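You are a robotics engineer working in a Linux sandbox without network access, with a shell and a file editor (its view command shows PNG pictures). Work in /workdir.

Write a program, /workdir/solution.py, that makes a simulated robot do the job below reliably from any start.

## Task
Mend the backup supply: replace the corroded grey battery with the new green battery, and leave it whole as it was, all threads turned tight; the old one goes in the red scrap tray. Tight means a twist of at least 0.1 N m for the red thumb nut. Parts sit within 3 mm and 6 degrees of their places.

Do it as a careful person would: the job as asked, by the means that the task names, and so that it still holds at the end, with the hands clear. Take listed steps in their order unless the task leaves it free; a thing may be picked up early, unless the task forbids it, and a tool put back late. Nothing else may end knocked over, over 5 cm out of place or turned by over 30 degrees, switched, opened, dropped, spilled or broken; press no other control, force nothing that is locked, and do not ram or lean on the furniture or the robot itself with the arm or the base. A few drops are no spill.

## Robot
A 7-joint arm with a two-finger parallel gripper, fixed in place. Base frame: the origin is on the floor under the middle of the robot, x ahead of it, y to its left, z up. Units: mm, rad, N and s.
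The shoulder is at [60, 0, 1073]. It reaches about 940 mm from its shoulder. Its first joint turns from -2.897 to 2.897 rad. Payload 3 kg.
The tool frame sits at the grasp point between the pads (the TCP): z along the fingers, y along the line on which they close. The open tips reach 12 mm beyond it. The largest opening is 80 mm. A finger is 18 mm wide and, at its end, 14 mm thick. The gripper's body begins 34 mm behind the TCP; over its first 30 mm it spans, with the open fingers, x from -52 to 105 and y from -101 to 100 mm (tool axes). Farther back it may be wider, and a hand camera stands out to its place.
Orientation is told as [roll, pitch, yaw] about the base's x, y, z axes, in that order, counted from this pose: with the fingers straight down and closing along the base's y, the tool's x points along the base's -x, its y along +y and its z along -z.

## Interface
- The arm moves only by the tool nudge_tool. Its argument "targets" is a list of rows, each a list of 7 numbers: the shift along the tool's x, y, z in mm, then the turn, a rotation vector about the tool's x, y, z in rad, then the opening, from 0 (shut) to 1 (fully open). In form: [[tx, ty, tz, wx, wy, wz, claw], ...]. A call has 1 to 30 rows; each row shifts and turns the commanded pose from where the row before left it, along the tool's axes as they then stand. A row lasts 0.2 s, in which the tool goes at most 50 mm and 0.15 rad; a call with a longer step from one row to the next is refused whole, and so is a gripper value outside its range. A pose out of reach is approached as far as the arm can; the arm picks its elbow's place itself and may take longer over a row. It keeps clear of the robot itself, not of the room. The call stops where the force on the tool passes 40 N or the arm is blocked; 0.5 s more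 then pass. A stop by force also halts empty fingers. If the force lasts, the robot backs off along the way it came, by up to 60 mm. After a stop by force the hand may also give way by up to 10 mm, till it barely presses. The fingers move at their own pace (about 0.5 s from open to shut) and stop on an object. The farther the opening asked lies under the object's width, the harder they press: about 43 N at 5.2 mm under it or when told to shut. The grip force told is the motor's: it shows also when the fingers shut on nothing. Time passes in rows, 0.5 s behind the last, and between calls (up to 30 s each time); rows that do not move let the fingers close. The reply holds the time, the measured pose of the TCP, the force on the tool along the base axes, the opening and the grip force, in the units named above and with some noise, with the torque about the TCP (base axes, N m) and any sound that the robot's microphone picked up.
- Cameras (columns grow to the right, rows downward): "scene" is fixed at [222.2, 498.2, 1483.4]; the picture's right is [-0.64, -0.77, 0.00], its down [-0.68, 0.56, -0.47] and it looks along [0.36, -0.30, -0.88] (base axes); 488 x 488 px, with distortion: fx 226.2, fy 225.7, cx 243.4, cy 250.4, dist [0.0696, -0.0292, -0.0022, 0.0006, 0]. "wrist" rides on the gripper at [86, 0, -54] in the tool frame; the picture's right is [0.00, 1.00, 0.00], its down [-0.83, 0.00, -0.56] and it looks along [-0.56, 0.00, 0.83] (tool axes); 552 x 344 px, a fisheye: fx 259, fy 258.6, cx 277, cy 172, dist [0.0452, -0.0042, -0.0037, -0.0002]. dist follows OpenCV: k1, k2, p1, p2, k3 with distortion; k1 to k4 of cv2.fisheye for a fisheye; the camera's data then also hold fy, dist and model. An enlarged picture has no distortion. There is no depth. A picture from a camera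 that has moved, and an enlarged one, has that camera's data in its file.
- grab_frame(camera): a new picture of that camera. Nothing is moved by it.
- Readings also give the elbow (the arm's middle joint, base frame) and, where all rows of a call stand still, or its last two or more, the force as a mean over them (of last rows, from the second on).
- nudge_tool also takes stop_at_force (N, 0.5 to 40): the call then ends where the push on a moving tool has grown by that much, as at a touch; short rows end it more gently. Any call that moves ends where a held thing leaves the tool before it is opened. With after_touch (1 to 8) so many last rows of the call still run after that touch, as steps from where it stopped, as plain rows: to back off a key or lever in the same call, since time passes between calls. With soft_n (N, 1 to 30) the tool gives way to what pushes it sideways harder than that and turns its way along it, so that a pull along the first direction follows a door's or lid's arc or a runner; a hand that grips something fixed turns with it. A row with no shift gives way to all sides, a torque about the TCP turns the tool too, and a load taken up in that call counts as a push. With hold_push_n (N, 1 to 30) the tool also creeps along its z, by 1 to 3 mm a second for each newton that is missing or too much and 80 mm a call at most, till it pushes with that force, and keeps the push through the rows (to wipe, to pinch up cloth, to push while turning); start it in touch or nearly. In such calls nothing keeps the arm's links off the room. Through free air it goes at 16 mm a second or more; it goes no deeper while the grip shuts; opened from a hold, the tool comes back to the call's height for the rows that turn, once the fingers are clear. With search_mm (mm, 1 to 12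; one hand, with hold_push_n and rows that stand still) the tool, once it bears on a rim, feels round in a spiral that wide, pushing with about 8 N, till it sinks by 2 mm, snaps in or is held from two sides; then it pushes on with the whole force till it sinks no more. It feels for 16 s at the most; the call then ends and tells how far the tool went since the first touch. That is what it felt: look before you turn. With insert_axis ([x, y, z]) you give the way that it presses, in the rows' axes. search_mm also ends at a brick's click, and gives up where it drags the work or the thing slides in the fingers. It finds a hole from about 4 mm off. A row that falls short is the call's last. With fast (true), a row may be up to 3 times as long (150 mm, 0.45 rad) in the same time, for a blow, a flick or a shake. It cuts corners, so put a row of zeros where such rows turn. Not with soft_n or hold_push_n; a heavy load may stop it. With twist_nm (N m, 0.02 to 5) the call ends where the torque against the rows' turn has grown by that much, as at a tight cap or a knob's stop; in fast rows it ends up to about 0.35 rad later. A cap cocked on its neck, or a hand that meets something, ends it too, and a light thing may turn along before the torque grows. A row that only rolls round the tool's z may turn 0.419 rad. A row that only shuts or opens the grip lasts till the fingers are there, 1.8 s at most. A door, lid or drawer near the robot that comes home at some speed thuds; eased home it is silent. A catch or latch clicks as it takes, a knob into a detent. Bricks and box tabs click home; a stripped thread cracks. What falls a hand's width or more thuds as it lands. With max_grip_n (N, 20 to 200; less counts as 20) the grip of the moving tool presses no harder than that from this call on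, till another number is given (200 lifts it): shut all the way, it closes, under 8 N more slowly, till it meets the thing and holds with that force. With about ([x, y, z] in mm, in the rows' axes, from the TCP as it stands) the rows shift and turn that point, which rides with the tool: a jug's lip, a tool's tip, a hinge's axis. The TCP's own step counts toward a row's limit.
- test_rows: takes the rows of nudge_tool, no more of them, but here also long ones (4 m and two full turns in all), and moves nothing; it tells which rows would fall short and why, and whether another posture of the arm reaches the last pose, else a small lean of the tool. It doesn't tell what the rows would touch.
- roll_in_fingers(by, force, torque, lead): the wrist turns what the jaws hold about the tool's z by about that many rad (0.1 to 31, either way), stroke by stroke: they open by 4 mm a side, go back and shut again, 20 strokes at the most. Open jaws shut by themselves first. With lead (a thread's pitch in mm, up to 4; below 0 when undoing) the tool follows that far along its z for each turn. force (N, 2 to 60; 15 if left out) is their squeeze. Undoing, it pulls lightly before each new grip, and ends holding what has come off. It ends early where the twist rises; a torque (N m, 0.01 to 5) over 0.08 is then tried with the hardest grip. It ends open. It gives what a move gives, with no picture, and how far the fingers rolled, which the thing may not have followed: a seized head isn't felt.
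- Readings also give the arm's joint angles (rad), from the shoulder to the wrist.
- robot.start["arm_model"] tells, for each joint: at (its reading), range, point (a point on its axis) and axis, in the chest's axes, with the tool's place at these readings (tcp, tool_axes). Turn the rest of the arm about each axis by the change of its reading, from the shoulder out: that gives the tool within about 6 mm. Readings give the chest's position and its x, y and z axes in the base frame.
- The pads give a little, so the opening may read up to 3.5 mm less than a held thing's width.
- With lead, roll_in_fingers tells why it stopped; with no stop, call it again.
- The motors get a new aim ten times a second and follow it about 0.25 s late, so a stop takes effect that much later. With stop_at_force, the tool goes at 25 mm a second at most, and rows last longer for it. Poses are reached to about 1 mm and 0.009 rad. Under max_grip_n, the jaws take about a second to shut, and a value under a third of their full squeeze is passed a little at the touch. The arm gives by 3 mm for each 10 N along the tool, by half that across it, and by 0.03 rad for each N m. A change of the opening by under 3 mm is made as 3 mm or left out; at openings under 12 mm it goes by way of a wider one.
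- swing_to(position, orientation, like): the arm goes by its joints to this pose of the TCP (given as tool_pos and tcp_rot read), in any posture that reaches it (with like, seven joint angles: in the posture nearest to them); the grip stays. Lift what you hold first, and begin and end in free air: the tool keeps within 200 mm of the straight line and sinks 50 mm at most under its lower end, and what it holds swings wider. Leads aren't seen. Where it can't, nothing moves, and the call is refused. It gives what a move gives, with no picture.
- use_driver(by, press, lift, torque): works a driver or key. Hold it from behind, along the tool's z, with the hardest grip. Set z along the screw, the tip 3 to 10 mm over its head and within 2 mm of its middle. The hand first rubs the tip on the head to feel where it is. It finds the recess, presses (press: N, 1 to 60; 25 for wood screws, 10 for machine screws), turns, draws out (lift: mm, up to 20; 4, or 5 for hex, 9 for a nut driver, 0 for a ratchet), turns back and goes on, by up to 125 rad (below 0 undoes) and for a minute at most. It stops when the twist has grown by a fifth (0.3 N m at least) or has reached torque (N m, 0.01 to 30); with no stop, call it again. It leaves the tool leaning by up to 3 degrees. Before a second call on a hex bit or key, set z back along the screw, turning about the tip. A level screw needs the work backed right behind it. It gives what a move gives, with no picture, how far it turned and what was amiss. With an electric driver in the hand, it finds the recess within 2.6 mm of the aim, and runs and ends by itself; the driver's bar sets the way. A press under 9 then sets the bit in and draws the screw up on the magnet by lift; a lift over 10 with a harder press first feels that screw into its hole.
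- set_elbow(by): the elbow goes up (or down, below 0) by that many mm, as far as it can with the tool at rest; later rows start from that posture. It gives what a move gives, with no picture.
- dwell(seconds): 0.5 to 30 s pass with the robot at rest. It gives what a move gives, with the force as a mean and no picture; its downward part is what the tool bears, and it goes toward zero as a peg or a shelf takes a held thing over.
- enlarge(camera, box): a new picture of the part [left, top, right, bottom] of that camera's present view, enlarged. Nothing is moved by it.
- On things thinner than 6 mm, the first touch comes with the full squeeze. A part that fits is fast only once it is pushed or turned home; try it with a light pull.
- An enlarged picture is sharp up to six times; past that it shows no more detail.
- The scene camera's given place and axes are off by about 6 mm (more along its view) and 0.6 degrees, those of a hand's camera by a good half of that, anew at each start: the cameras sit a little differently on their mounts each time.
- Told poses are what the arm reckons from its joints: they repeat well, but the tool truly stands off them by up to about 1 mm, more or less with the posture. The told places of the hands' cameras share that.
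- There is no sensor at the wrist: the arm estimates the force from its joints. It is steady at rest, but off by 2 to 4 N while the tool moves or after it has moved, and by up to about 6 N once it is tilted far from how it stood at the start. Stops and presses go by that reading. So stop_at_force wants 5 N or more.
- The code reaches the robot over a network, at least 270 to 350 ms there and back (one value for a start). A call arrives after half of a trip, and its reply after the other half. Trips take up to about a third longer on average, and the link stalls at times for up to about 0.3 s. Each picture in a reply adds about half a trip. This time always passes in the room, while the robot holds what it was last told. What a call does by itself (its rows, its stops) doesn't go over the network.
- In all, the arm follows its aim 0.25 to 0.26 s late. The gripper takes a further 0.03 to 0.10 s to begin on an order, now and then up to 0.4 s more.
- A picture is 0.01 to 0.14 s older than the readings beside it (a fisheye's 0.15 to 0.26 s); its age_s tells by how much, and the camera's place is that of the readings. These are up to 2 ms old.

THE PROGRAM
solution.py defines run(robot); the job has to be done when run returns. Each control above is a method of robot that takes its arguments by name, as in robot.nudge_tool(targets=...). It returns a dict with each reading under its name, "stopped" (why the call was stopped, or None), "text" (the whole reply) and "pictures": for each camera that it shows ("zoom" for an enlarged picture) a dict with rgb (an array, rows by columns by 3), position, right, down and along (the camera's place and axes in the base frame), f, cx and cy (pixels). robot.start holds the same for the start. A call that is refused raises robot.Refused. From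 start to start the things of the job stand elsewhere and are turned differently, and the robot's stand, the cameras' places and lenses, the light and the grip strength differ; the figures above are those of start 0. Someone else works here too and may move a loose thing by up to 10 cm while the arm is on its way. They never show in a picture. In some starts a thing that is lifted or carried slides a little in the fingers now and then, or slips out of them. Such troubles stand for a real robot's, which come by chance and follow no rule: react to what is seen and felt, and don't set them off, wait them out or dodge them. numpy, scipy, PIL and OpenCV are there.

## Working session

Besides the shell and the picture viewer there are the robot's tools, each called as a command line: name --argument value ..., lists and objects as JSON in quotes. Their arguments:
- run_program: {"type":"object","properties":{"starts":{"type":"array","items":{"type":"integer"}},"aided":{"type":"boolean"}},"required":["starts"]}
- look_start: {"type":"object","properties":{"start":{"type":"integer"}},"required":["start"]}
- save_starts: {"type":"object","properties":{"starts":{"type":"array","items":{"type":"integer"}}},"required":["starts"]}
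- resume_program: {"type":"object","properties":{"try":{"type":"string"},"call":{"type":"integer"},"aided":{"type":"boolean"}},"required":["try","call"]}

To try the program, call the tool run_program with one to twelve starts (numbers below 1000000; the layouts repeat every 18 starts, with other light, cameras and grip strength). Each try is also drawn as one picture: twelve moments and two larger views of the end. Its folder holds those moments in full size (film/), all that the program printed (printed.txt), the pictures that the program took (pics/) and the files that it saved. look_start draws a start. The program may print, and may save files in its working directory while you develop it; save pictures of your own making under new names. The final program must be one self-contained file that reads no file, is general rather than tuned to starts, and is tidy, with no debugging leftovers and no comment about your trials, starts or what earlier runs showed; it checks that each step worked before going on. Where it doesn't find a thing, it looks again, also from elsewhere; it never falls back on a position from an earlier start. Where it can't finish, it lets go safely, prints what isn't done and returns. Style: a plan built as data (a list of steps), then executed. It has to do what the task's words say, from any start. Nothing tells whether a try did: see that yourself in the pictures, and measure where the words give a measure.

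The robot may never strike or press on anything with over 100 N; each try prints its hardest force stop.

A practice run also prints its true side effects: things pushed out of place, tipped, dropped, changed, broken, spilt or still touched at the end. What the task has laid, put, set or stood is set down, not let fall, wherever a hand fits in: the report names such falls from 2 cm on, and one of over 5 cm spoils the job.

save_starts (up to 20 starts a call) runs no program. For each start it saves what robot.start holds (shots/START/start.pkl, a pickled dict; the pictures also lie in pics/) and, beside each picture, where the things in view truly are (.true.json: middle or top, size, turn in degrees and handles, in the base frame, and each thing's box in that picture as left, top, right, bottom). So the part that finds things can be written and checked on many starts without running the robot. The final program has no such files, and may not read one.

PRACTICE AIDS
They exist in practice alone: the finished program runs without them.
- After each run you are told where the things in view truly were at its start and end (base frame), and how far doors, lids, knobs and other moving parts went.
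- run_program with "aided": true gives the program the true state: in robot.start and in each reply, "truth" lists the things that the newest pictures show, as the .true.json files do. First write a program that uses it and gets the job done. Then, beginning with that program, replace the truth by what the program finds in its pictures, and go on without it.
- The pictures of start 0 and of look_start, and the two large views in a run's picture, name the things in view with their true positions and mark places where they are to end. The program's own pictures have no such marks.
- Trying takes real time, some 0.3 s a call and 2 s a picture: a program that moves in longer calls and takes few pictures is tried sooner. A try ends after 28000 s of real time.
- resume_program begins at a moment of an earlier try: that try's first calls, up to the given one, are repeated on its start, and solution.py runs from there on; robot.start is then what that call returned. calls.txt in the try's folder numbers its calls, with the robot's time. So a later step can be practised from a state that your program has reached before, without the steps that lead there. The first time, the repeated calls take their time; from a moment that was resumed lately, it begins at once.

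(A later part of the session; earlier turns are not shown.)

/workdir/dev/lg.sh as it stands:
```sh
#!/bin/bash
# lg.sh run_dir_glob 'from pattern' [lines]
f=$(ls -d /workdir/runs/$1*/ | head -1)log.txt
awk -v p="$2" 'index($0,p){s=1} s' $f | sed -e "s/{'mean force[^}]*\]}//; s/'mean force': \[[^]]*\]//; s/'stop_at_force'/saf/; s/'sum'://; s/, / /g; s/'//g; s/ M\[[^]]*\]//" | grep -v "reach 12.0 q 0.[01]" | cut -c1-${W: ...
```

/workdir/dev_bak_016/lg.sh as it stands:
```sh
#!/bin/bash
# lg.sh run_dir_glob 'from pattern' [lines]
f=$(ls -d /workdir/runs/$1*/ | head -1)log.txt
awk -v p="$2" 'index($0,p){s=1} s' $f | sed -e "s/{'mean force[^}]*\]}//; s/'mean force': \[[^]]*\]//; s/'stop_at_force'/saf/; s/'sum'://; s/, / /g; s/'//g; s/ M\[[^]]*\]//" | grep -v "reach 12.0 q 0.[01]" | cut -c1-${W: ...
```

run_program --starts '[1,2,4,5,7,8,10,11,12,13,14,16]' --aided true

```text
start 1: the program crashed; ended at 402 s after 104 calls; force stops 0; side effects: wups battery is still touched; picture: runs/017_start1/film.png
truly, at the start (base frame, mm): small backup supply middle [274.0, 480.0, 791.0], turned -40.0 degrees; new green battery middle [274.0, 804.0, 766.0], turned 163.0 degrees; battery cover middle [251.0, 500.0, 820.0], turned -40.0 degrees; red thumb nut middle [295.0, 463.0, 842.0], turned -40.0 degrees; red scrap tray top [643.0, 460.0, 744.0], turned 135.0 degrees
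truly, at the end (base frame, mm): small backup supply middle [274.0, 480.0, 791.0], turned -40.0 degrees; new green battery middle [279.0, 679.0, 953.0], turned 163.0 degrees; yellow battery link middle [498.0, 580.0, 760.0], turned -40.0 degrees; red thumb nut middle [399.0, 641.0, 747.0], turned 124.0 degrees; corroded grey battery middle [644.0, 460.0, 770.0], turned 30.0 degrees; blue key switch middle [60.0, 902.0, 752.0], turned -45.0 degrees; green play keycap middle [106.0, 948.0, 745.0], turned -45.0 degrees; plain silver knob middle [149.0, 990.0, 748.0], turned -45.0 degrees; red key switch middle [28.0, 933.0, 752.0], turned -45.0 degrees; leaflet middle [657.0, 820.0, 873.0], turned -60.0 degrees; grey skip keycap middle [74.0, 979.0, 745.0], turned -45.0 degrees; gold thumb nut middle [117.0, 1022.0, 747.0], turned -45.0 degrees
Could not put the new battery in: the new battery is not seen in the fingers.
Traceback (most recent call last):
  File "solution.py", line 1146, in run
    step(job, *arguments)
    ~~~~^^^^^^^^^^^^^^^^^
  File "solution.py", line 1233, in g
    try: return f(job, *a)
                ~^^^^^^^^^
  File "solution.py", line 1079, in insert
    self.take_for_seat(name)
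    ~~~~~~~~~~~~~~~~~~^^^^^^
  File "solution.py", line 1021, in take_for_seat
    self.take(name, [(self.work.loose["supply"] @ SEATS[name], 0)])
    ~~~~~~~~~^^^^^^^^^^^^^^^^^^^^^^^^^^^^^^^^^^^^^^^^^^^^^^^^^^^^^^
  File "solution.py", line 958, in take
    self.put_aside([GRASPS[name][1][0]])
    ~~~~~~~~~~~~~~^^^^^^^^^^^^^^^^^^^^^^
  File "solution.py", line 994, in put_aside
    work.photograph()
    ~~~~~~~~~~~~~~~^^
  File "solution.py", line 673, in photograph
    self.measure_held(view)
    ~~~~~~~~~~~~~~~~~^^^^^^
  File "solution.py", line 1205, in g
    t = _tm.process_time(); r = f(self, *a, **k); after(self, r, _tm.process_time() - t, *a, **k); return r
                                ~^^^^^^^^^^^^^^^
  File "solution.py", line 685, in measure_held
    raise Trouble(f"the {self.held} is not seen in the fingers")
<run_path>.Trouble: the new battery is not seen in the fingers

During handling of the above exception, another exception occurred:

Traceback (most recent call last):
  File "solution.py", line 1151, in run
    job.work.photograph()
    ~~~~~~~~~~~~~~~~~~~^^
  File "solution.py", line 673, in photograph
    self.measure_held(view)
    ~~~~~~~~~~~~~~~~~^^^^^^
  File "solution.py", line 1205, in g
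    t = _tm.process_time(); r = f(self, *a, **k); after(self, r, _tm.process_time() - t, *a, **k); return r
                                ~^^^^^^^^^^^^^^^
  File "solution.py", line 685, in measure_held
    raise Trouble(f"the {self.held} is not seen in the fingers")
<run_path>.Trouble: the new battery is not seen in the fingers

start 2: the program crashed; ended at 3 s after 2 calls; force stops 0; side effects: none; picture: runs/017_start2/film.png
truly, at the start (base frame, mm): small backup supply middle [513.0, 428.0, 791.0], turned -33.0 degrees; new green battery middle [460.0, 721.0, 766.0], turned -32.0 degrees; battery cover middle [487.0, 444.0, 820.0], turned -33.0 degrees; red thumb nut middle [535.0, 413.0, 842.0], turned -33.0 degrees; red scrap tray top [785.0, 247.0, 744.0], turned 135.0 degrees; red scrap tray middle [785.0, 247.0, 752.0], turned -45.0 degrees
truly, at the end (base frame, mm): small backup supply middle [513.0, 428.0, 791.0], turned -33.0 degrees; new green battery middle [460.0, 721.0, 766.0], turned -32.0 degrees; battery cover middle [487.0, 444.0, 820.0], turned -33.0 degrees; red thumb nut middle [535.0, 413.0, 842.0], turned -33.0 degrees; red scrap tray top [785.0, 247.0, 744.0], turned 135.0 degrees; red scrap tray middle [785.0, 247.0, 752.0], turned -45.0 degrees
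y
    self.work.find("supply")
    ~~~~~~~~~~~~~~^^^^^^^^^^
  File "solution.py", line 736, in find
    self.travel(self.vantage(point))
    ~~~~~~~~~~~^^^^^^^^^^^^^^^^^^^^^
  File "solution.py", line 658, in travel
    self.arm.move(there)
    ~~~~~~~~~~~~~^^^^^^^
  File "solution.py", line 581, in move
    if self.send(self.rows_to(goal, pace, eased=True)):
       ~~~~~~~~~^^^^^^^^^^^^^^^^^^^^^^^^^^^^^^^^^^^^^^
  File "solution.py", line 573, in send
    reply = self.call("nudge_tool", targets=[row + [self.opening / 80] for row in chunk.tolist()], **options)
  File "solution.py", line 1178, in _logged
    r = _call(self, control, **a); _S['n'] += 1; _S['t'] = r.get('t', _S['t'])
  File "solution.py", line 522, in call
    raise Trouble(f"{control} was refused: {refusal}")
<run_path>.Trouble: nudge_tool was refused: 1.0025 is not a number from 0 to 1

During handling of the above exception, another exception occurred:

Traceback (most recent call last):
  File "solution.py", line 520, in call
    reply = getattr(self.robot, control)(**arguments)
Refused: 1.0025 is not a number from 0 to 1

During handling of the above exception, another exception occurred:

Traceback (most recent call last):
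  File "solution.py", line 1150, in run
    job.withdraw()
    ~~~~~~~~~~~~^^
  File "solution.py", line 986, in withdraw
    self.arm.move(self.work.clear_above(raised(self.arm.pose, 60)), pace=20.0)
    ~~~~~~~~~~~~~^^^^^^^^^^^^^^^^^^^^^^^^^^^^^^^^^^^^^^^^^^^^^^^^^^^^^^^^^^^^^
  File "solution.py", line 581, in move
    if self.send(self.rows_to(goal, pace, eased=True)):
       ~~~~~~~~~^^^^^^^^^^^^^^^^^^^^^^^^^^^^^^^^^^^^^^
  File "solution.py", line 573, in send
    reply = self.call("nudge_tool", targets=[row + [self.opening / 80] for row in chunk.tolist()], **options)
  File "solution.py", line 1178, in _logged
    r = _call(self, control, **a); _S['n'] += 1; _S['t'] = r.get('t', _S['t'])
  File "solution.py", line 522, in call
    raise Trouble(f"{control} was refused: {refusal}")
<run_path>.Trouble: nudge_tool was refused: 1.0025 is not a number from 0 to 1

start 4: the program ran to its end; ended at 708 s after 186 calls; force stops 0; side effects: none; picture: runs/017_start4/film.png
truly, at the start (base frame, mm): small backup supply middle [469.0, 354.0, 791.0], turned -54.0 degrees; new green battery middle [578.0, 532.0, 766.0], turned -64.0 degrees; battery cover middle [451.0, 378.0, 820.0], turned -54.0 degrees; red thumb nut middle [485.0, 332.0, 842.0], turned -54.0 degrees; red scrap tray top [750.0, 283.0, 744.0], turned 135.0 degrees; red scrap tray middle [750.0, 283.0, 752.0], turned -45.0 degrees
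truly, at the end (base frame, mm): small backup supply middle [468.0, 353.0, 791.0], turned -55.0 degrees; battery cover middle [451.0, 377.0, 820.0], turned -55.0 degrees; red thumb nut middle [484.0, 331.0, 842.0], turned 41.0 degrees; corroded grey battery middle [749.0, 284.0, 770.0], turned 15.0 degrees; red scrap tray top [750.0, 283.0, 744.0], turned 135.0 degrees; red scrap tray middle [750.0, 283.0, 752.0], turned -45.0 degrees
Done.

start 5: the program crashed; ended at 966 s after 222 calls; force stops 0; side effects: none; picture: runs/017_start5/film.png
truly, at the start (base frame, mm): small backup supply middle [564.0, 380.0, 791.0], turned -46.0 degrees; new green battery middle [633.0, 548.0, 766.0], turned 176.0 degrees; battery cover middle [543.0, 401.0, 820.0], turned -46.0 degrees; red thumb nut middle [583.0, 360.0, 842.0], turned -46.0 degrees; red scrap tray top [891.0, 283.0, 744.0], turned 135.0 degrees
truly, at the end (base frame, mm): small backup supply middle [572.0, 369.0, 791.0], turned -45.0 degrees; battery cover middle [551.0, 390.0, 820.0], turned -45.0 degrees; red thumb nut middle [591.0, 350.0, 842.0], turned 123.0 degrees; corroded grey battery middle [874.0, 279.0, 770.0], turned 15.0 degrees; red scrap tray top [891.0, 283.0, 744.0], turned 135.0 degrees; red scrap tray middle [891.0, 283.0, 752.0], turned -45.0 degrees; leaflet middle [913.0, 621.0, 873.0], turned -33.0 degrees
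Could not turn the thumb nut tight: the nut does not sit on the stud.
Could not turn the thumb nut tight: the nut does not get tight: it turns without end.
Could not turn the thumb nut tight: the move was stopped: stopped in row 3: the held thing left the tool; the commanded pose is now the measured one.
Traceback (most recent call last):
  File "solution.py", line 1146, in run
    step(job, *arguments)
    ~~~~^^^^^^^^^^^^^^^^^
  File "solution.py", line 1233, in g
    try: return f(job, *a)
                ~^^^^^^^^^
  File "solution.py", line 1106, in screw_on
    self.take_for_seat(name)
    ~~~~~~~~~~~~~~~~~~^^^^^^
  File "solution.py", line 1021, in take_for_seat
    self.take(name, [(self.work.loose["supply"] @ SEATS[name], 0)])
    ~~~~~~~~~^^^^^^^^^^^^^^^^^^^^^^^^^^^^^^^^^^^^^^^^^^^^^^^^^^^^^^
  File "solution.py", line 956, in take
    self.lift()
    ~~~~~~~~~^^
  File "solution.py", line 946, in lift
    arm.move(work.clear_above(start), pace=15.0)
    ~~~~~~~~^^^^^^^^^^^^^^^^^^^^^^^^^^^^^^^^^^^^
  File "solution.py", line 582, in move
    raise Trouble(f"the move was stopped: {self.reading['stopped']}")
<run_path>.Trouble: the move was stopped: stopped in row 3: the held thing left the tool; the commanded pose is now the measured one

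During handling of the above exception, another exception occurred:

Traceback (most recent call last):
  File "solution.py", line 1151, in run
    job.work.photograph()
    ~~~~~~~~~~~~~~~~~~~^^
  File "solution.py", line 673, in photograph
    self.measure_held(view)
    ~~~~~~~~~~~~~~~~~^^^^^^
  File "solution.py", line 1205, in g
    t = _tm.process_time(); r = f(self, *a, **k); after(self, r, _tm.process_time() - t, *a, **k); return r
                                ~^^^^^^^^^^^^^^^
  File "solution.py", line 685, in measure_held
    raise Trouble(f"the {self.held} is not seen in the fingers")
<run_path>.Trouble: the nut is not seen in the fingers

start 7: the program ran to its end; ended at 809 s after 185 calls; force stops 0; side effects: none; picture: runs/017_start7/film.png
truly, at the start (base frame, mm): small backup supply middle [504.0, -148.0, 791.0], turned -82.0 degrees; new green battery middle [709.0, 119.0, 766.0], turned 89.0 degrees; battery cover middle [500.0, -118.0, 820.0], turned -82.0 degrees; red thumb nut middle [508.0, -174.0, 842.0], turned -82.0 degrees; red scrap tray top [630.0, -430.0, 744.0], turned 90.0 degrees; blue key switch middle [530.0, 295.0, 752.0], turned -90.0 degrees; red key switch middle [530.0, 340.0, 752.0], turned -90.0 degrees; green play keycap middle [595.0, 295.0, 745.0], turned -90.0 degrees; yellow key switch middle [530.0, 385.0, 752.0], turned -90.0 degrees; grey skip keycap middle [595.0, 340.0, 745.0], turned -90.0 degrees; plain silver knob middle [655.0, 295.0, 748.0], turned -90.0 degrees; white back keycap middle [595.0, 385.0, 745.0], turned -90.0 degrees; gold thumb nut middle [655.0, 340.0, 747.0], turned -90.0 degrees; brown key switch middle [530.0, 430.0, 752.0], turned -90.0 degrees; plain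 silver knob middle [655.0, 385.0, 748.0], turned -90.0 degrees; orange pause keycap middle [595.0, 430.0, 745.0], turned -90.0 degrees
truly, at the end (base frame, mm): small backup supply middle [504.0, -147.0, 791.0], turned -83.0 degrees; battery cover middle [500.0, -118.0, 820.0], turned -83.0 degrees; red thumb nut middle [507.0, -174.0, 842.0], turned -106.0 degrees; corroded grey battery middle [629.0, -431.0, 770.0], turned 165.0 degrees; red scrap tray top [630.0, -430.0, 744.0], turned 90.0 degrees; red scrap tray middle [630.0, -430.0, 752.0], turned -90.0 degrees; leaflet middle [872.0, -174.0, 873.0], turned -98.0 degrees
Done.

start 8: the program crashed; ended at 361 s after 92 calls; force stops 0; side effects: wups old is still touched; picture: runs/017_start8/film.png
truly, at the start (base frame, mm): small backup supply middle [554.0, -141.0, 791.0], turned -109.0 degrees; new green battery middle [558.0, 97.0, 766.0], turned 149.0 degrees; battery cover middle [563.0, -113.0, 820.0], turned -109.0 degrees; red thumb nut middle [545.0, -167.0, 842.0], turned -109.0 degrees; red scrap tray top [630.0, -430.0, 744.0], turned 90.0 degrees; blue key switch middle [530.0, 295.0, 752.0], turned -90.0 degrees; red key switch middle [530.0, 340.0, 752.0], turned -90.0 degrees; green play keycap middle [595.0, 295.0, 745.0], turned -90.0 degrees; yellow key switch middle [530.0, 385.0, 752.0], turned -90.0 degrees; grey skip keycap middle [595.0, 340.0, 745.0], turned -90.0 degrees; plain silver knob middle [655.0, 295.0, 748.0], turned -90.0 degrees; white back keycap middle [595.0, 385.0, 745.0], turned -90.0 degrees; brown key switch middle [530.0, 430.0, 752.0], turned -90.0 degrees; gold thumb nut middle [655.0, 340.0, 747.0], turned -90.0 degrees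; orange pause keycap middle [595.0, 430.0, 745.0], turned -90.0 degrees; plain silver knob middle [655.0, 385.0, 748.0], turned -90.0 degrees
truly, at the end (base frame, mm): small backup supply middle [553.0, -141.0, 791.0], turned -109.0 degrees; new green battery middle [558.0, 97.0, 766.0], turned 149.0 degrees; battery cover middle [380.0, -420.0, 772.0], turned -169.0 degrees; yellow battery link middle [420.0, -1.0, 760.0], turned -19.0 degrees; red thumb nut middle [319.0, -240.0, 747.0], turned 16.0 degrees; corroded grey battery middle [625.0, -388.0, 926.0], turned -158.0 degrees; red scrap tray top [630.0, -430.0, 744.0], turned 90.0 degrees; red scrap tray middle [630.0, -430.0, 752.0], turned -90.0 degrees; leaflet middle [853.0, -112.0, 873.0], turned -96.0 degrees
Could not put the old battery in the scrap tray: the pose is out of reach.
Traceback (most recent call last):
  File "solution.py", line 1146, in run
    step(job, *arguments)
    ~~~~^^^^^^^^^^^^^^^^^
  File "solution.py", line 1233, in g
    try: return f(job, *a)
                ~^^^^^^^^^
  File "solution.py", line 1071, in scrap
    work.travel(self.tool_for(pose))
    ~~~~~~~~~~~^^^^^^^^^^^^^^^^^^^^^
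  File "solution.py", line 658, in travel
    self.arm.move(there)
    ~~~~~~~~~~~~~^^^^^^^
  File "solution.py", line 581, in move
    if self.send(self.rows_to(goal, pace, eased=True)):
       ~~~~~~~~~^^^^^^^^^^^^^^^^^^^^^^^^^^^^^^^^^^^^^^
  File "solution.py", line 577, in send
    raise Trouble("the pose is out of reach")
<run_path>.Trouble: the pose is out of reach

During handling of the above exception, another exception occurred:

Traceback (most recent call last):
  File "solution.py", line 1150, in run
    job.withdraw()
    ~~~~~~~~~~~~^^
  File "solution.py", line 986, in withdraw
    self.arm.move(self.work.clear_above(raised(self.arm.pose, 60)), pace=20.0)
    ~~~~~~~~~~~~~^^^^^^^^^^^^^^^^^^^^^^^^^^^^^^^^^^^^^^^^^^^^^^^^^^^^^^^^^^^^^
  File "solution.py", line 581, in move
    if self.send(self.rows_to(goal, pace, eased=True)):
       ~~~~~~~~~^^^^^^^^^^^^^^^^^^^^^^^^^^^^^^^^^^^^^^
  File "solution.py", line 577, in send
    raise Trouble("the pose is out of reach")
<run_path>.Trouble: the pose is out of reach

start 10: the program ran to its end; ended at 721 s after 198 calls; force stops 0; side effects: none; picture: runs/017_start10/film.png
truly, at the start (base frame, mm): small backup supply middle [628.0, 329.0, 791.0], turned -37.0 degrees; new green battery middle [526.0, 552.0, 766.0], turned 100.0 degrees; battery cover middle [604.0, 347.0, 820.0], turned -37.0 degrees; red thumb nut middle [649.0, 312.0, 842.0], turned -37.0 degrees; red scrap tray top [856.0, 247.0, 744.0], turned 135.0 degrees
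truly, at the end (base frame, mm): small backup supply middle [627.0, 328.0, 791.0], turned -38.0 degrees; battery cover middle [604.0, 347.0, 820.0], turned -38.0 degrees; red thumb nut middle [649.0, 312.0, 842.0], turned 118.0 degrees; corroded grey battery middle [856.0, 247.0, 770.0], turned 15.0 degrees; red scrap tray top [856.0, 247.0, 744.0], turned 135.0 degrees; red scrap tray middle [856.0, 247.0, 752.0], turned -45.0 degrees; leaflet middle [891.0, 549.0, 873.0], turned -49.0 degrees
Done.

start 11: the program crashed; ended at 3 s after 2 calls; force stops 0; side effects: none; picture: runs/017_start11/film.png
truly, at the start (base frame, mm): small backup supply middle [458.0, 455.0, 791.0], turned -75.0 degrees; new green battery middle [464.0, 687.0, 766.0], turned 122.0 degrees; battery cover middle [450.0, 484.0, 820.0], turned -75.0 degrees; red thumb nut middle [465.0, 429.0, 842.0], turned -75.0 degrees; red scrap tray top [785.0, 318.0, 744.0], turned 135.0 degrees; blue key switch middle [202.0, 760.0, 752.0], turned -45.0 degrees; red key switch middle [170.0, 792.0, 752.0], turned -45.0 degrees; yellow key switch middle [138.0, 824.0, 752.0], turned -45.0 degrees
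truly, at the end (base frame, mm): small backup supply middle [458.0, 455.0, 791.0], turned -75.0 degrees; new green battery middle [464.0, 687.0, 766.0], turned 122.0 degrees; battery cover middle [450.0, 484.0, 820.0], turned -75.0 degrees; red thumb nut middle [465.0, 429.0, 842.0], turned -75.0 degrees; red scrap tray top [785.0, 318.0, 744.0], turned 135.0 degrees; blue key switch middle [202.0, 760.0, 752.0], turned -45.0 degrees; red key switch middle [170.0, 792.0, 752.0], turned -45.0 degrees; yellow key switch middle [138.0, 824.0, 752.0], turned -45.0 degrees
   self.work.find("supply")
    ~~~~~~~~~~~~~~^^^^^^^^^^
  File "solution.py", line 736, in find
    self.travel(self.vantage(point))
    ~~~~~~~~~~~^^^^^^^^^^^^^^^^^^^^^
  File "solution.py", line 658, in travel
    self.arm.move(there)
    ~~~~~~~~~~~~~^^^^^^^
  File "solution.py", line 581, in move
    if self.send(self.rows_to(goal, pace, eased=True)):
       ~~~~~~~~~^^^^^^^^^^^^^^^^^^^^^^^^^^^^^^^^^^^^^^
  File "solution.py", line 573, in send
    reply = self.call("nudge_tool", targets=[row + [self.opening / 80] for row in chunk.tolist()], **options)
  File "solution.py", line 1178, in _logged
    r = _call(self, control, **a); _S['n'] += 1; _S['t'] = r.get('t', _S['t'])
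  File "solution.py", line 522, in call
    raise Trouble(f"{control} was refused: {refusal}")
<run_path>.Trouble: nudge_tool was refused: 1.00125 is not a number from 0 to 1

During handling of the above exception, another exception occurred:

Traceback (most recent call last):
  File "solution.py", line 520, in call
    reply = getattr(self.robot, control)(**arguments)
Refused: 1.00125 is not a number from 0 to 1

During handling of the above exception, another exception occurred:

Traceback (most recent call last):
  File "solution.py", line 1150, in run
    job.withdraw()
    ~~~~~~~~~~~~^^
  File "solution.py", line 986, in withdraw
    self.arm.move(self.work.clear_above(raised(self.arm.pose, 60)), pace=20.0)
    ~~~~~~~~~~~~~^^^^^^^^^^^^^^^^^^^^^^^^^^^^^^^^^^^^^^^^^^^^^^^^^^^^^^^^^^^^^
  File "solution.py", line 581, in move
    if self.send(self.rows_to(goal, pace, eased=True)):
       ~~~~~~~~~^^^^^^^^^^^^^^^^^^^^^^^^^^^^^^^^^^^^^^
  File "solution.py", line 573, in send
    reply = self.call("nudge_tool", targets=[row + [self.opening / 80] for row in chunk.tolist()], **options)
  File "solution.py", line 1178, in _logged
    r = _call(self, control, **a); _S['n'] += 1; _S['t'] = r.get('t', _S['t'])
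  File "solution.py", line 522, in call
    raise Trouble(f"{control} was refused: {refusal}")
<run_path>.Trouble: nudge_tool was refused: 1.00125 is not a number from 0 to 1

start 12: the program ran to its end; ended at 242 s after 40 calls; force stops 0; side effects: wups nut is still touched; picture: runs/017_start12/film.png
truly, at the start (base frame, mm): small backup supply middle [523.0, 295.0, 791.0], turned -42.0 degrees; new green battery middle [533.0, 557.0, 766.0], turned 86.0 degrees; battery cover middle [500.0, 315.0, 820.0], turned -42.0 degrees; red thumb nut middle [543.0, 277.0, 842.0], turned -42.0 degrees; red scrap tray top [785.0, 318.0, 744.0], turned 135.0 degrees
truly, at the end (base frame, mm): small backup supply middle [523.0, 295.0, 791.0], turned -42.0 degrees; new green battery middle [533.0, 557.0, 766.0], turned 86.0 degrees; battery cover middle [500.0, 315.0, 820.0], turned -42.0 degrees; red thumb nut middle [662.0, 459.0, 937.0], turned 123.0 degrees; red scrap tray top [785.0, 318.0, 744.0], turned 135.0 degrees; leaflet middle [836.0, 630.0, 873.0], turned -48.0 degrees; red scrap tray middle [785.0, 318.0, 752.0], turned -45.0 degrees
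Could not set the thumb nut aside: the nut is not seen in the fingers.
Could not set the thumb nut aside: the nut is not seen in the fingers.
Could not set the thumb nut aside: the nut is not seen in the fingers.

start 13: the program crashed; ended at 3 s after 2 calls; force stops 0; side effects: none; picture: runs/017_start13/film.png
truly, at the start (base frame, mm): small backup supply middle [514.0, 21.0, 791.0], turned -139.0 degrees; new green battery middle [712.0, 186.0, 766.0], turned -106.0 degrees; battery cover middle [537.0, 41.0, 820.0], turned -139.0 degrees; red thumb nut middle [494.0, 4.0, 842.0], turned -139.0 degrees; red scrap tray top [585.0, -242.0, 744.0], turned -93.0 degrees; blue key switch middle [580.0, 345.0, 752.0], turned -90.0 degrees; red key switch middle [580.0, 390.0, 752.0], turned -90.0 degrees; yellow key switch middle [580.0, 435.0, 752.0], turned -90.0 degrees; green play keycap middle [645.0, 345.0, 745.0], turned -90.0 degrees; brown key switch middle [580.0, 480.0, 752.0], turned -90.0 degrees; grey skip keycap middle [645.0, 390.0, 745.0], turned -90.0 degrees; white back keycap middle [645.0, 435.0, 745.0], turned -90.0 degrees; plain silver knob middle [705.0, 345.0, 748.0], turned -90.0 degrees; orange pause keycap middle [645.0, 480.0, 745.0], turned -90.0 degrees; gold thumb nut middle [705.0, 390.0, 747.0], turned -90.0 degrees; plain silver knob middle [705.0, 435.0, 748.0], turned -90.0 degrees
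truly, at the end (base frame, mm): small backup supply middle [514.0, 21.0, 791.0], turned -139.0 degrees; new green battery middle [712.0, 186.0, 766.0], turned -106.0 degrees; battery cover middle [537.0, 41.0, 820.0], turned -139.0 degrees; red thumb nut middle [494.0, 4.0, 842.0], turned -139.0 degrees; red scrap tray top [585.0, -242.0, 744.0], turned -93.0 degrees; blue key switch middle [580.0, 345.0, 752.0], turned -90.0 degrees; red key switch middle [580.0, 390.0, 752.0], turned -90.0 degrees; yellow key switch middle [580.0, 435.0, 752.0], turned -90.0 degrees; green play keycap middle [645.0, 345.0, 745.0], turned -90.0 degrees; brown key switch middle [580.0, 480.0, 752.0], turned -90.0 degrees; grey skip keycap middle [645.0, 390.0, 745.0], turned -90.0 degrees; white back keycap middle [645.0, 435.0, 745.0], turned -90.0 degrees; plain silver knob middle [705.0, 345.0, 748.0], turned -90.0 degrees; orange pause keycap middle [645.0, 480.0, 745.0], turned -90.0 degrees; gold thumb nut middle [705.0, 390.0, 747.0], turned -90.0 degrees; plain silver knob middle [705.0, 435.0, 748.0], turned -90.0 degrees
   self.work.find("supply")
    ~~~~~~~~~~~~~~^^^^^^^^^^
  File "solution.py", line 736, in find
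    self.travel(self.vantage(point))
    ~~~~~~~~~~~^^^^^^^^^^^^^^^^^^^^^
  File "solution.py", line 658, in travel
    self.arm.move(there)
    ~~~~~~~~~~~~~^^^^^^^
  File "solution.py", line 581, in move
    if self.send(self.rows_to(goal, pace, eased=True)):
       ~~~~~~~~~^^^^^^^^^^^^^^^^^^^^^^^^^^^^^^^^^^^^^^
  File "solution.py", line 573, in send
    reply = self.call("nudge_tool", targets=[row + [self.opening / 80] for row in chunk.tolist()], **options)
  File "solution.py", line 1178, in _logged
    r = _call(self, control, **a); _S['n'] += 1; _S['t'] = r.get('t', _S['t'])
  File "solution.py", line 522, in call
    raise Trouble(f"{control} was refused: {refusal}")
<run_path>.Trouble: nudge_tool was refused: 1.00125 is not a number from 0 to 1

During handling of the above exception, another exception occurred:

Traceback (most recent call last):
  File "solution.py", line 520, in call
    reply = getattr(self.robot, control)(**arguments)
Refused: 1.00125 is not a number from 0 to 1

During handling of the above exception, another exception occurred:

Traceback (most recent call last):
  File "solution.py", line 1150, in run
    job.withdraw()
    ~~~~~~~~~~~~^^
  File "solution.py", line 986, in withdraw
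    self.arm.move(self.work.clear_above(raised(self.arm.pose, 60)), pace=20.0)
    ~~~~~~~~~~~~~^^^^^^^^^^^^^^^^^^^^^^^^^^^^^^^^^^^^^^^^^^^^^^^^^^^^^^^^^^^^^
  File "solution.py", line 581, in move
    if self.send(self.rows_to(goal, pace, eased=True)):
       ~~~~~~~~~^^^^^^^^^^^^^^^^^^^^^^^^^^^^^^^^^^^^^^
  File "solution.py", line 573, in send
    reply = self.call("nudge_tool", targets=[row + [self.opening / 80] for row in chunk.tolist()], **options)
  File "solution.py", line 1178, in _logged
    r = _call(self, control, **a); _S['n'] += 1; _S['t'] = r.get('t', _S['t'])
  File "solution.py", line 522, in call
    raise Trouble(f"{control} was refused: {refusal}")
<run_path>.Trouble: nudge_tool was refused: 1.00125 is not a number from 0 to 1

start 14: the program ran to its end; ended at 699 s after 185 calls; force stops 0; side effects: none; picture: runs/017_start14/film.png
truly, at the start (base frame, mm): small backup supply middle [510.0, -106.0, 791.0], turned -133.0 degrees; new green battery middle [661.0, 143.0, 766.0], turned 106.0 degrees; battery cover middle [530.0, -84.0, 820.0], turned -133.0 degrees; red thumb nut middle [491.0, -125.0, 842.0], turned -133.0 degrees; red scrap tray top [680.0, -380.0, 744.0], turned 90.0 degrees
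truly, at the end (base frame, mm): small backup supply middle [509.0, -106.0, 791.0], turned -133.0 degrees; battery cover middle [530.0, -84.0, 820.0], turned -133.0 degrees; red thumb nut middle [491.0, -125.0, 842.0], turned 25.0 degrees; corroded grey battery middle [679.0, -381.0, 770.0], turned -165.0 degrees; red scrap tray top [680.0, -380.0, 744.0], turned 90.0 degrees; red scrap tray middle [680.0, -380.0, 752.0], turned -90.0 degrees
Done.

start 16: the program ran to its end; ended at 318 s after 74 calls; force stops 0; side effects: none; picture: runs/017_start16/film.png
truly, at the start (base frame, mm): small backup supply middle [616.0, 493.0, 791.0], turned -23.0 degrees; new green battery middle [505.0, 661.0, 766.0], turned 30.0 degrees; battery cover middle [589.0, 505.0, 820.0], turned -23.0 degrees; red thumb nut middle [641.0, 482.0, 842.0], turned -23.0 degrees; red scrap tray top [820.0, 354.0, 744.0], turned 135.0 degrees
truly, at the end (base frame, mm): small backup supply middle [616.0, 493.0, 791.0], turned -23.0 degrees; new green battery middle [505.0, 661.0, 766.0], turned 30.0 degrees; battery cover middle [460.0, 339.0, 772.0], turned -23.0 degrees; yellow battery link middle [362.0, 575.0, 749.0], turned -5.0 degrees; red thumb nut middle [620.0, 280.0, 747.0], turned -8.0 degrees; corroded grey battery middle [579.0, 509.0, 786.0], turned -23.0 degrees; red scrap tray top [820.0, 354.0, 744.0], turned 135.0 degrees; blue key switch middle [237.0, 795.0, 752.0], turned -45.0 degrees; green play keycap middle [283.0, 841.0, 745.0], turned -45.0 degrees; red key switch middle [205.0, 827.0, 752.0], turned -45.0 degrees; grey skip keycap middle [251.0, 873.0, 745.0], turned -45.0 degrees; yellow key switch middle [173.0, 859.0,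 752.0], turned -45.0 degrees
Could not pull out the link: the link has slipped out.
```

```bash
cd /workdir && W=260 dev/lg.sh 017_start16 '== pull out' 60 | tail -16; echo; W=260 dev/lg.sh 017_start12 '== undo' 60 | tail -22 | head -16; echo;  W=260 dev/lg.sh 017_start8 '== put the old' 60 | grep -v '^ *File\|^ *[~^]' | sed -n 8,22p; grep -h "in seat" runs/017*/log.txt
```

```text
  #63 t294.5 nudge {n: 1  [0.0 0.0 0.0 0.0 0.0 0.0] o: 0} -> [549.8 522.9 827.1] [-0.002 -0.005 1.168] F[1.5 -0.3 0.9] w17.2 j7 -0.215  
  #64 t297.8 nudge {n: 12  [-0.08 -0.03 -16.0 0.0 0.0 -0.0] o: 0} -> [549.8 522.8 843.7] [-0.002 -0.005 1.168] F[0.1 0.0 0.0] w17.2 j7 -0.218  {heard: pop}
  #65 t300.1 nudge {n: 7  [-0.42 -0.09 -65.39 0.0 0.0 -0.0] o: 0} -> [550.1 522.8 908.7] [-0.002 -0.005 1.168] F[-0.4 0.2 0.7] w17.2 j7 -0.232  
      parking link [360.0 560.0 740.0|0.0 0.0 6.9] room 117 (0.1s)
  #66 t303.1 nudge {n: 9  [-3.46 191.53 -0.57 -0.0 -0.0 -0.52] o: 0} -> [359.8 561.3 908.9] [0.001 0.002 1.686] F[0.8 -1.4 -1.3] w17.2 j7 -0.426  
  #67 picture 18 wrist
      held link sup 0.60 tool in part [-0.3 -0.7 41.8|0.1 -0.5 89.8] err -1.0 1.8 -0.4 yaw -0.2 tilt 0
  #68 t309.3 nudge {saf: 8.0 n: 24  [2.31 0.07 119.13 -0.0 -0.01 -0.0] o: 0} -> [360.5 559.5 788.8] [0.003 -0.011 1.686] F[0.3 0.7 1.7] w0.0 j7 -0.365 stopped in row 24: the held thing left the tool; the commanded pose is now the measured one {stopped in row 2
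!!  Trouble(the link has slipped out)

  #69 t311.8 nudge {n: 8  [-1.06 0.29 -96.19 0.0 0.0 0.0] o: 0} -> [360.0 559.4 885.0] [0.002 -0.011 1.686] F[0.0 -0.2 1.0] w0.0 j7 -0.417  
  #70 picture 19 wrist
  #71 picture 20 scene
  #72 t314.4 nudge {n: 1  [0.0 0.0 0.0 0.0 0.0 0.0] o: 80} -> [360.1 559.4 884.7] [0.002 -0.011 1.686] F[0.1 -0.2 0.9] w79.6 j7 -0.417  
  #73 t316.7 nudge {n: 7  [45.72 17.29 -75.53 0.01 0.01 0.61] o: 80} -> [337.1 515.3 960.7] [0.002 -0.002 1.075] F[-0.9 -1.5 0.3] w79.6 j7 0.093  
  #74 picture 21 wrist


  #31 t231.9 nudge {n: 5  [0.18 0.0 -60.0 0.0 -0.0 0.0] o: 0} -> [639.9 440.3 945.8] [0.0 0.004 -0.709] F[-1.1 0.5 -1.8] w16.7 j7 1.347  
  #32 picture 11 wrist
      held nut sup 1.00 tool in part [1.3 0.2 17.6|0.0 -0.2 0.0] err -1.3 0.0 -0.3 yaw -163.6 tilt 1
== set the thumb nut aside (call 32 t 231.9)
      parking nut [660.0 460.0 740.0|0.0 0.0 -40.6] room 112 (0.1s)
  #33 t234.1 nudge {n: 3  [-3.83 28.23 58.22 -0.0 -0.01 -0.0] o: 0} -> [661.0 458.9 887.0] [-0.002 -0.003 -0.709] F[0.7 0.7 -0.8] w16.7 j7 1.354  
  #34 picture 12 wrist
!!  Trouble(the nut is not seen in the fingers)

  #35 t236.4 nudge {n: 5  [-0.18 -0.12 -60.0 -0.0 0.0 -0.0] o: 0} -> [661.4 459.1 947.6] [-0.002 -0.003 -0.709] F[0.5 0.7 -1.1] w16.7 j7 1.354  
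  #36 picture 13 wrist
      held nut sup 1.00 tool in part [1.3 0.2 17.6|0.0 -0.2 0.0] err -0.7 0.8 0.5 yaw -163.6 tilt 1
== set the thumb nut aside (call 36 t 236.4)
      parking nut [660.0 460.0 740.0|0.0 0.0 -40.6] room 112 (0.1s)
  #37 t238.6 nudge {n: 3  [0.55 0.03 60.03 -0.0 -0.0 0.0] o: 0} -> [661.2 459.1 887.3] [0.003 -0.009 -0.709] F[0.8 -0.1 -0.9] w16.7 j7 1.356  

      match supply reach 4.0 q 0.61 sup 0.85 [553.6 -141.2 740.3|0.0 0.1 -109.0] moved 0.25 err 0.5 -0.3 0.8 yaw -0.0 tilt 0 (0.1s)
  #86 t347.4 nudge {saf: 8.0 n: 10  [-7.53 -0.11 26.82 0.0 0.0 -0.0] o: 63} -> [567.2 -103.7 806.9] [0.001 0.305 1.241] F[0.7 -0.9 0.6] w63.3 j7 -1.976  
  #87 t348.4 nudge {n: 1  [-0.08 0.39 0.2 -0.0 0.0 -0.0] o: 63} -> [566.1 -103.4 806.2] [0.0 0.305 1.241] F[0.7 -0.9 0.6] w63.3 j7 -1.976  
  #88 t350.1 nudge {n: 1  [0.0 0.0 0.0 0.0 0.0 0.0] o: 0} -> [566.0 -103.5 806.3] [0.001 0.305 1.241] F[0.4 -0.9 0.4] w42.9 j7 -1.976  
  #89 t353.4 nudge {n: 12  [4.8 0.02 -15.26 -0.0 0.0 -0.0] o: 0} -> [566.0 -103.2 822.1] [0.001 0.305 1.241] F[0.6 -1.3 -5.5] w42.9 j7 -1.969  
  #90 t356.1 nudge {n: 10  [28.38 -0.01 -89.21 -0.0 0.0 -0.0] o: 0} -> [565.7 -103.7 916.5] [0.002 0.304 1.241] F[1.4 -1.3 -6.2] w42.9 j7 -1.944  
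  #91 t359.4 nudge {n: 15  [172.1 -264.95 50.36 -0.27 0.0 0.94] o: 0} -> [623.8 -390.9 915.3] [0.006 0.29 0.382] F[1.3 -0.2 -6.4] w42.9 j7 -1.45  {out of reach approached as far as the arm can: row 12 (row 12: joint 1 at its end (1 is at the shoulder); short b
!!  Trouble(the pose is out of reach)

  #92 t360.8 nudge {n: 5  [17.16 0.34 -57.49 -0.0 0.0 0.0] o: 0} -> [624.1 -388.7 946.3] [0.003 0.29 0.393] F[-0.6 0.4 -5.1] w42.9 j7 -1.463  {out of reach approached as far as the arm can: row 3 (row 3: joint 1 at its end (1 is at the shoulder); short by 9.0 
      in seat [-0.1 0.1 -0.7|-0.2 0.4 0.3] sup 0.93
      in seat [-0.0 -0.3 -0.3|0.1 -0.1 -0.0] sup 0.93
      in seat [-0.1 -0.0 -0.0|-0.1 0.1 0.0] sup 1.00
      in seat [0.0 0.0 -0.4|0.0 -0.1 0.0] sup 0.92
      in seat [-0.0 0.1 -0.6|-0.2 0.5 0.1] sup 0.86
      in seat [-0.1 -0.0 -0.1|-0.4 -0.0 -0.0] sup 0.90
      in seat [0.1 0.1 0.0|0.1 -0.1 0.1] sup 0.98
      in seat [0.0 -0.0 -0.3|0.1 -0.0 0.0] sup 0.94
      in seat [-0.2 0.1 0.5|-0.1 0.3 0.1] sup 0.89
      in seat [0.0 -0.4 -0.2|-0.0 -0.0 0.1] sup 0.90
      in seat [-0.0 0.1 -0.1|0.2 0.1 -0.0] sup 0.94
      in seat [0.1 0.1 -0.5|-0.1 -0.1 -0.0] sup 1.00
      in seat [-0.0 0.2 -0.5|-0.1 0.4 0.3] sup 0.89
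      in seat [-0.0 -0.1 -0.1|-0.3 -0.0 0.1] sup 0.95
      in seat [0.0 -0.1 -0.1|-0.1 -0.0 -0.0] sup 0.98
      in seat [0.0 0.0 -0.3|0.0 0.2 -0.4] sup 0.90
      in seat [-0.0 -0.0 0.2|-0.2 -0.1 -0.2] sup 0.92
      in seat [-0.0 -0.0 0.0|-0.1 0.0 0.0] sup 0.98
      in seat [-0.1 0.1 -0.7|-0.0 -0.1 -0.0] sup 0.87
```

```bash
cd /workdir && W=230 dev/lg.sh 017_start5 '== turn the thumb' 90 | grep -v "reach 12" | sed -n 13,80p; echo; W=230 dev/lg.sh 017_start1/../017_start1 '== put the new' 40 | head -22
```

```text
  #186 t570.8 nudge {n: 20  [-104.5 15.05 0.04 0.0 -0.0 1.84] o: 0} -> [650.1 259.3 885.6] [0.0 0.0 1.054] F[0.9 -2.2 0.1] w16.8 j7 -0.527  
  #187 t575.6 nudge {n: 20  [42.48 96.65 0.14 -0.0 -0.0 1.84] o: 0} -> [581.3 359.8 886.2] [0.005 -0.002 -0.794] F[1.4 0.4 1.2] w16.8 j7 1.386  
  #188 picture 43 wrist
      held nut sup 0.87 tool in part [1.1 -0.4 16.1|-0.0 0.0 -0.0] err -1.1 1.8 -0.4 yaw -164.5 tilt 0
      match supply reach 4.0 q 0.74 sup 0.99 [563.6 380.5 739.9|0.0 0.0 -45.6] moved 0.47 err -0.3 0.5 0.4 yaw 0.4 tilt 0 (0.1s)
  #189 t577.9 nudge {saf: 8.0 n: 4  [-0.97 1.43 15.19 0.01 0.0 0.0] o: 0} -> [582.7 361.3 870.6] [-0.002 0.002 -0.792] F[-0.8 0.4 1.0] w16.8 j7 1.381  
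  #190 picture 44 wrist
      held nut sup 0.95 tool in part [1.0 -0.4 16.0|-0.0 0.0 -0.0] err -0.7 1.3 0.1 yaw -164.4 tilt 0
      match supply reach 4.0 q 0.72 sup 0.98 [563.6 380.0 739.8|-0.0 -0.0 -45.6] moved 0.48 err -0.4 0.0 0.3 yaw 0.4 tilt 0 (0.1s)
  #191 t579.8 nudge {saf: 8.0 n: 2  [-1.22 -0.93 8.78 -0.0 -0.0 0.0] o: 0} -> [583.2 359.4 861.8] [-0.002 0.002 -0.792] F[-0.4 0.1 1.2] w16.8 j7 1.377  
  #192 t581.8 nudge {saf: 5.0 n: 14  [0.47 0.06 20.98 -0.0 -0.0 0.0] o: 0} -> [583.6 359.6 859.2] [-0.002 0.002 -0.801] F[-0.3 0.6 1.4] w16.8 j7 1.386 TOUCH 
      landed 8.38 over
  #193 t583.8 nudge {hold_push_n: 4 soft_n: 3 n: 6  [0.0 0.0 0.0 0.0 0.0 0.0] o: 0} -> [583.7 359.7 859.2] [-0.002 0.002 -0.801] F[-1.3 0.0 5.3] w16.8 j7 1.386  
!!  Trouble(the nut does not sit on the stud)

  #194 t585.6 nudge {n: 5  [0.12 -0.12 -60.0 0.0 0.0 0.0] o: 0} -> [582.9 359.4 917.1] [-0.002 0.002 -0.801] F[0.5 0.6 0.4] w16.8 j7 1.389  
  #195 picture 45 wrist
      held nut sup 1.00 tool in part [0.8 -0.3 15.9|-0.0 0.0 -0.0] err -0.4 1.2 -0.3 yaw -164.9 tilt 0
== turn the thumb nut tight (call 195 t 585.6)
  #196 t587.5 nudge {n: 2  [0.42 0.36 31.19 -0.0 -0.0 -0.01] o: 0} -> [583.4 359.9 886.5] [0.0 0.002 -0.793] F[0.9 -0.3 -0.2] w16.8 j7 1.379  
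  #197 picture 46 wrist
      held nut sup 0.91 tool in part [0.9 -0.2 16.0|-0.0 0.0 -0.0] err -0.1 1.7 0.0 yaw -164.4 tilt 0
      match supply reach 4.0 q 0.76 sup 1.00 [563.5 380.3 739.9|0.0 0.0 -45.6] moved 0.28 err -0.5 0.2 0.4 yaw 0.4 tilt 0 (0.1s)
  #198 t589.9 nudge {saf: 8.0 n: 4  [0.48 -0.15 15.62 0.0 -0.0 0.0] o: 0} -> [583.2 359.9 870.8] [-0.002 0.002 -0.793] F[2.2 0.1 1.0] w16.8 j7 1.379  
  #199 picture 47 wrist
      held nut sup 0.94 tool in part [1.0 -0.1 16.0|-0.0 0.0 -0.0] err -0.4 1.7 0.3 yaw -164.4 tilt 0
      match supply reach 4.0 q 0.73 sup 0.99 [563.6 380.1 739.9|0.0 0.0 -45.6] moved 0.14 err -0.4 0.1 0.4 yaw 0.4 tilt 0 (0.1s)
  #200 t591.7 nudge {saf: 8.0 n: 2  [0.18 0.05 8.89 -0.0 -0.0 0.0] o: 0} -> [582.7 360.2 861.9] [0.002 -0.007 -0.801] F[0.8 0.7 0.5] w16.8 j7 1.395  
  #201 t593.7 nudge {saf: 5.0 n: 14  [-0.3 0.16 20.99 0.0 0.01 -0.01] o: 0} -> [582.7 360.4 856.0] [0.002 -0.007 -0.801] F[0.3 0.6 -0.4] w16.8 j7 1.395 TOUCH 
      landed 5.09 over
  #202 t595.8 nudge {hold_push_n: 4 soft_n: 3 n: 6  [0.0 0.0 0.0 0.0 0.0 0.0] o: 0} -> [582.7 360.4 855.9] [0.002 -0.007 -0.801] F[-1.5 -0.9 5.4] w16.8 j7 1.395  
  #203 t664.0 roll_ {by: 31 lead: 1.0 force: 20 torque: 0.16} -> [582.4 360.1 854.2] [0.002 -0.004 -1.679] F[0.1 0.9 1.0] w28.0 j7 2.075  { fingers rolled: 19.722 strokes: 7}
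  #204 t742.7 roll_ {by: 31 lead: 1.0 force: 20 torque: 0.16} -> [582.1 360.3 851.7] [0.0 0.0 -0.906] F[1.4 0.7 1.2] w28.0 j7 1.445  { fingers rolled: 18.972 strokes: 8}
  #205 t807.5 roll_ {by: 31 lead: 1.0 force: 20 torque: 0.16} -> [581.8 360.0 851.5] [-0.001 0.005 -1.794] F[1.0 1.4 0.6] w27.5 j7 2.073  { fingers rolled: 13.282 strokes: 7}
  #206 t873.3 roll_ {by: 31 lead: 1.0 force: 20 torque: 0.16} -> [581.9 360.4 851.4] [0.0 0.002 -1.613] F[0.9 0.4 1.6] w28.5 j7 2.058  { fingers rolled: 15.533 strokes: 6}
  #207 t941.8 roll_ {by: 31 lead: 1.0 force: 20 torque: 0.16} -> [581.9 360.7 850.4] [0.0 0.002 -1.637] F[2.3 -0.5 0.9] w28.5 j7 2.077  { fingers rolled: 15.708 strokes: 7}
  #208 t943.0 nudge {n: 1  [0.0 0.0 0.0 0.0 0.0 0.0] o: 34} -> [581.9 360.7 850.5] [0.0 0.002 -1.637] F[2.5 -0.4 0.7] w34.5 j7 2.077  
!!  Trouble(the nut does not get tight: it turns without end)

  #209 t944.9 nudge {n: 5  [0.12 0.0 -60.0 0.0 -0.0 -0.0] o: 34} -> [581.2 360.7 910.2] [0.0 0.002 -1.637] F[0.9 0.0 0.3] w34.5 j7 2.077  
  #210 picture 48 wrist
== turn the thumb nut tight (call 210 t 944.9)
  #211 t948.3 nudge {n: 10  [-0.24 1.25 -9.7 0.0 -0.0 -0.84] o: 34} -> [582.8 360.4 919.4] [0.0 0.0 -0.792] F[1.1 1.0 0.5] w34.5 j7 1.299  
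  #212 t949.8 nudge {n: 1  [0.0 0.0 0.0 0.0 0.0 0.0] o: 38} -> [582.8 360.4 919.5] [0.0 0.0 -0.794] F[1.2 0.9 0.6] w38.5 j7 1.3  
  #213 picture 49 wrist
      match supply reach 4.0 q 0.76 sup 0.99 [562.7 379.8 740.0|-0.0 -0.0 -45.9] moved 1.00 err -0.3 0.8 0.5 yaw 0.1 tilt 0 (0.1s)
  #214 t953.1 nudge {saf: 8.0 n: 9  [0.97 -0.93 41.48 0.0 -0.0 0.01] o: 38} -> [582.1 360.0 878.8] [0.0 0.0 -0.803] F[1.1 0.4 1.3] w38.5 j7 1.295  
  #215 picture 50 wrist
      match supply reach 4.0 q 0.75 sup 1.00 [562.6 380.0 740.0|-0.0 0.0 -46.0] moved 0.16 err -0.4 1.0 0.5 yaw 0.0 tilt 0 (0.1s)
  #216 t956.5 nudge {saf: 8.0 n: 10  [0.87 -0.14 28.83 0.0 0.0 -0.0] o: 38} -> [581.1 361.6 849.4] [0.0 0.0 -0.803] F[1.4 0.2 0.9] w38.5 j7 1.286  
  #217 t957.5 nudge {n: 1  [-0.58 -0.32 -0.34 0.0 0.0 -0.0] o: 38} -> [581.4 360.4 849.8] [0.0 0.0 -0.803] F[0.8 0.2 0.8] w38.5 j7 1.285  
  #218 t958.7 nudge {n: 1  [0.0 0.0 0.0 0.0 0.0 0.0] o: 0} -> [581.0 360.8 849.7] [0.0 0.0 -0.805] F[0.5 -0.3 1.0] w17.0 j7 1.286  
  #219 t961.9 nudge {n: 12  [-0.0 0.0 -16.0 0.0 0.0 0.0] o: 0} -> [581.2 360.4 864.6] [0.0 0.004 -0.801] F[2.8 2.2 -20.4] w16.5 j7 1.286  
  #220 t963.5 nudge {n: 3  [0.48 0.13 -20.4 -0.0 -0.0 0.0] o: 0} -> [582.1 361.3 887.6] [0.002 -0.004 -0.803] F[1.4 -0.1 0.6] w0.0 j7 1.306 stopped in row 3: the held thing left the tool; the commanded pose is now the measured one
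!!  Trouble(the move was stopped: stopped in row 3: the held thing left the tool; the commanded pose is now the measured one)

  #221 t965.3 nudge {n: 5  [-0.24 0.12 -60.0 0.0 0.0 -0.0] o: 0} -> [581.6 360.9 947.5] [0.0 -0.004 -0.803] F[1.6 0.4 0.5] w0.0 j7 1.328  
  #222 picture 51 wrist

== put the new battery in (call 88 t 370.6)
  #89 t375.9 nudge {n: 22  [-309.52 -378.17 5.85 0.12 -0.16 0.85] o: 59} -> [275.9 803.7 884.0] [-0.267 0.0 2.841] F[-0.6 -2.2 -1.4] w59.0 j7 -1.333  
  #90 t377.0 nudge {n: 1  [0.0 0.0 0.0 0.0 0.0 0.0] o: 63} -> [276.1 803.7 884.4] [-0.269 0.0 2.841] F[-0.3 -1.9 -1.7] w63.0 j7 -1.333  
  #91 picture 23 wrist
      match new battery reach 4.0 q 0.69 sup 0.92 [274.7 803.0 740.0|0.0 0.0 163.0] moved 0.86 err 0.7 -1.0 0.3 yaw -0.0 tilt 0 (0.1s)
  #92 t381.5 nudge {saf: 8.0 n: 15  [-1.11 19.83 67.59 0.0 -0.0 -0.0] o: 63} -> [274.9 803.7 814.7] [-0.269 0.0 2.841] F[-2.7 -0.9 -0.9] w63.0 j7 -1.326  
  #93 picture 24 wrist
      match new battery reach 4.0 q 0.73 sup 0.94 [274.7 802.7 740.1|0.0 0.0 163.0] moved 0.25 err 0.7 -1.2 0.4 yaw -0.0 tilt 0 (0.1s)
  #94 t385.0 nudge {saf: 8.0 n: 10  [0.08 8.59 27.34 0.0 -0.0 -0.0] o: 63} -> [274.2 802.1 785.8] [-0.269 0.0 2.841] F[-1.5 -2.9 -1.3] w63.0 j7 -1.328  
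  #95 t386.1 nudge {n: 1  [0.17 -0.47 -0.03 -0.0 0.0 0.0] o: 63} -> [274.3 802.1 785.9] [-0.269 0.0 2.841] F[-1.5 -3.0 -1.2] w63.0 j7 -1.326  
  #96 t387.1 nudge {n: 1  [0.11 -0.43 0.02 -0.0 0.0 0.0] o: 63} -> [274.1 803.0 785.6] [-0.269 0.0 2.841] F[-1.1 -2.7 -1.0] w63.0 j7 -1.33  
  #97 t388.2 nudge {n: 1  [0.38 -0.02 -0.28 -0.0 0.0 0.0] o: 63} -> [274.9 802.5 786.5] [-0.269 0.0 2.841] F[-0.8 -2.1 -1.8] w63.0 j7 -1.33  
  #98 t389.9 nudge {n: 1  [0.0 0.0 0.0 0.0 0.0 0.0] o: 0} -> [274.9 802.6 789.0] [-0.267 0.0 2.841] F[-0.6 -2.9 1.4] w45.4 j7 -1.33  
  #99 t393.2 nudge {n: 12  [-0.0 -4.22 -15.43 -0.0 -0.0 -0.0] o: 0} -> [275.0 802.3 801.7] [-0.269 0.0 2.841] F[0.5 -3.0 -7.4] w44.6 j7 -1.326  
  #100 t396.6 nudge {n: 12  [-0.18 -31.72 -114.48 -0.0 0.0 0.0] o: 0} -> [274.4 801.5 920.4] [-0.269 0.0 2.841] F[0.2 -1.9 -7.9] w44.6 j7 -1.337  
      parking new battery [280.0 680.0 740.0|0.0 0.0 162.8] room 86 (0.2s)
  #101 t398.8 nudge {n: 6  [41.59 113.22 -14.38 -0.27 0.0 -0.0] o: 0} -> [281.1 680.4 916.4] [-0.005 0.002 2.841] F[0.2 -0.6 -6.6] w44.6 j7 -1.368  
  #102 picture 25 wrist
!!  Trouble(the new battery is not seen in the fingers)

  #103 t401.5 nudge {n: 5  [0.12 -0.3 -60.0 -0.0 -0.0 -0.0] o: 0} -> [281.2 680.5 976.4] [-0.005 0.002 2.841] F[0.0 -1.8 -5.6] w44.6 j7 -1.391  
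  #104 picture 26 wrist
```

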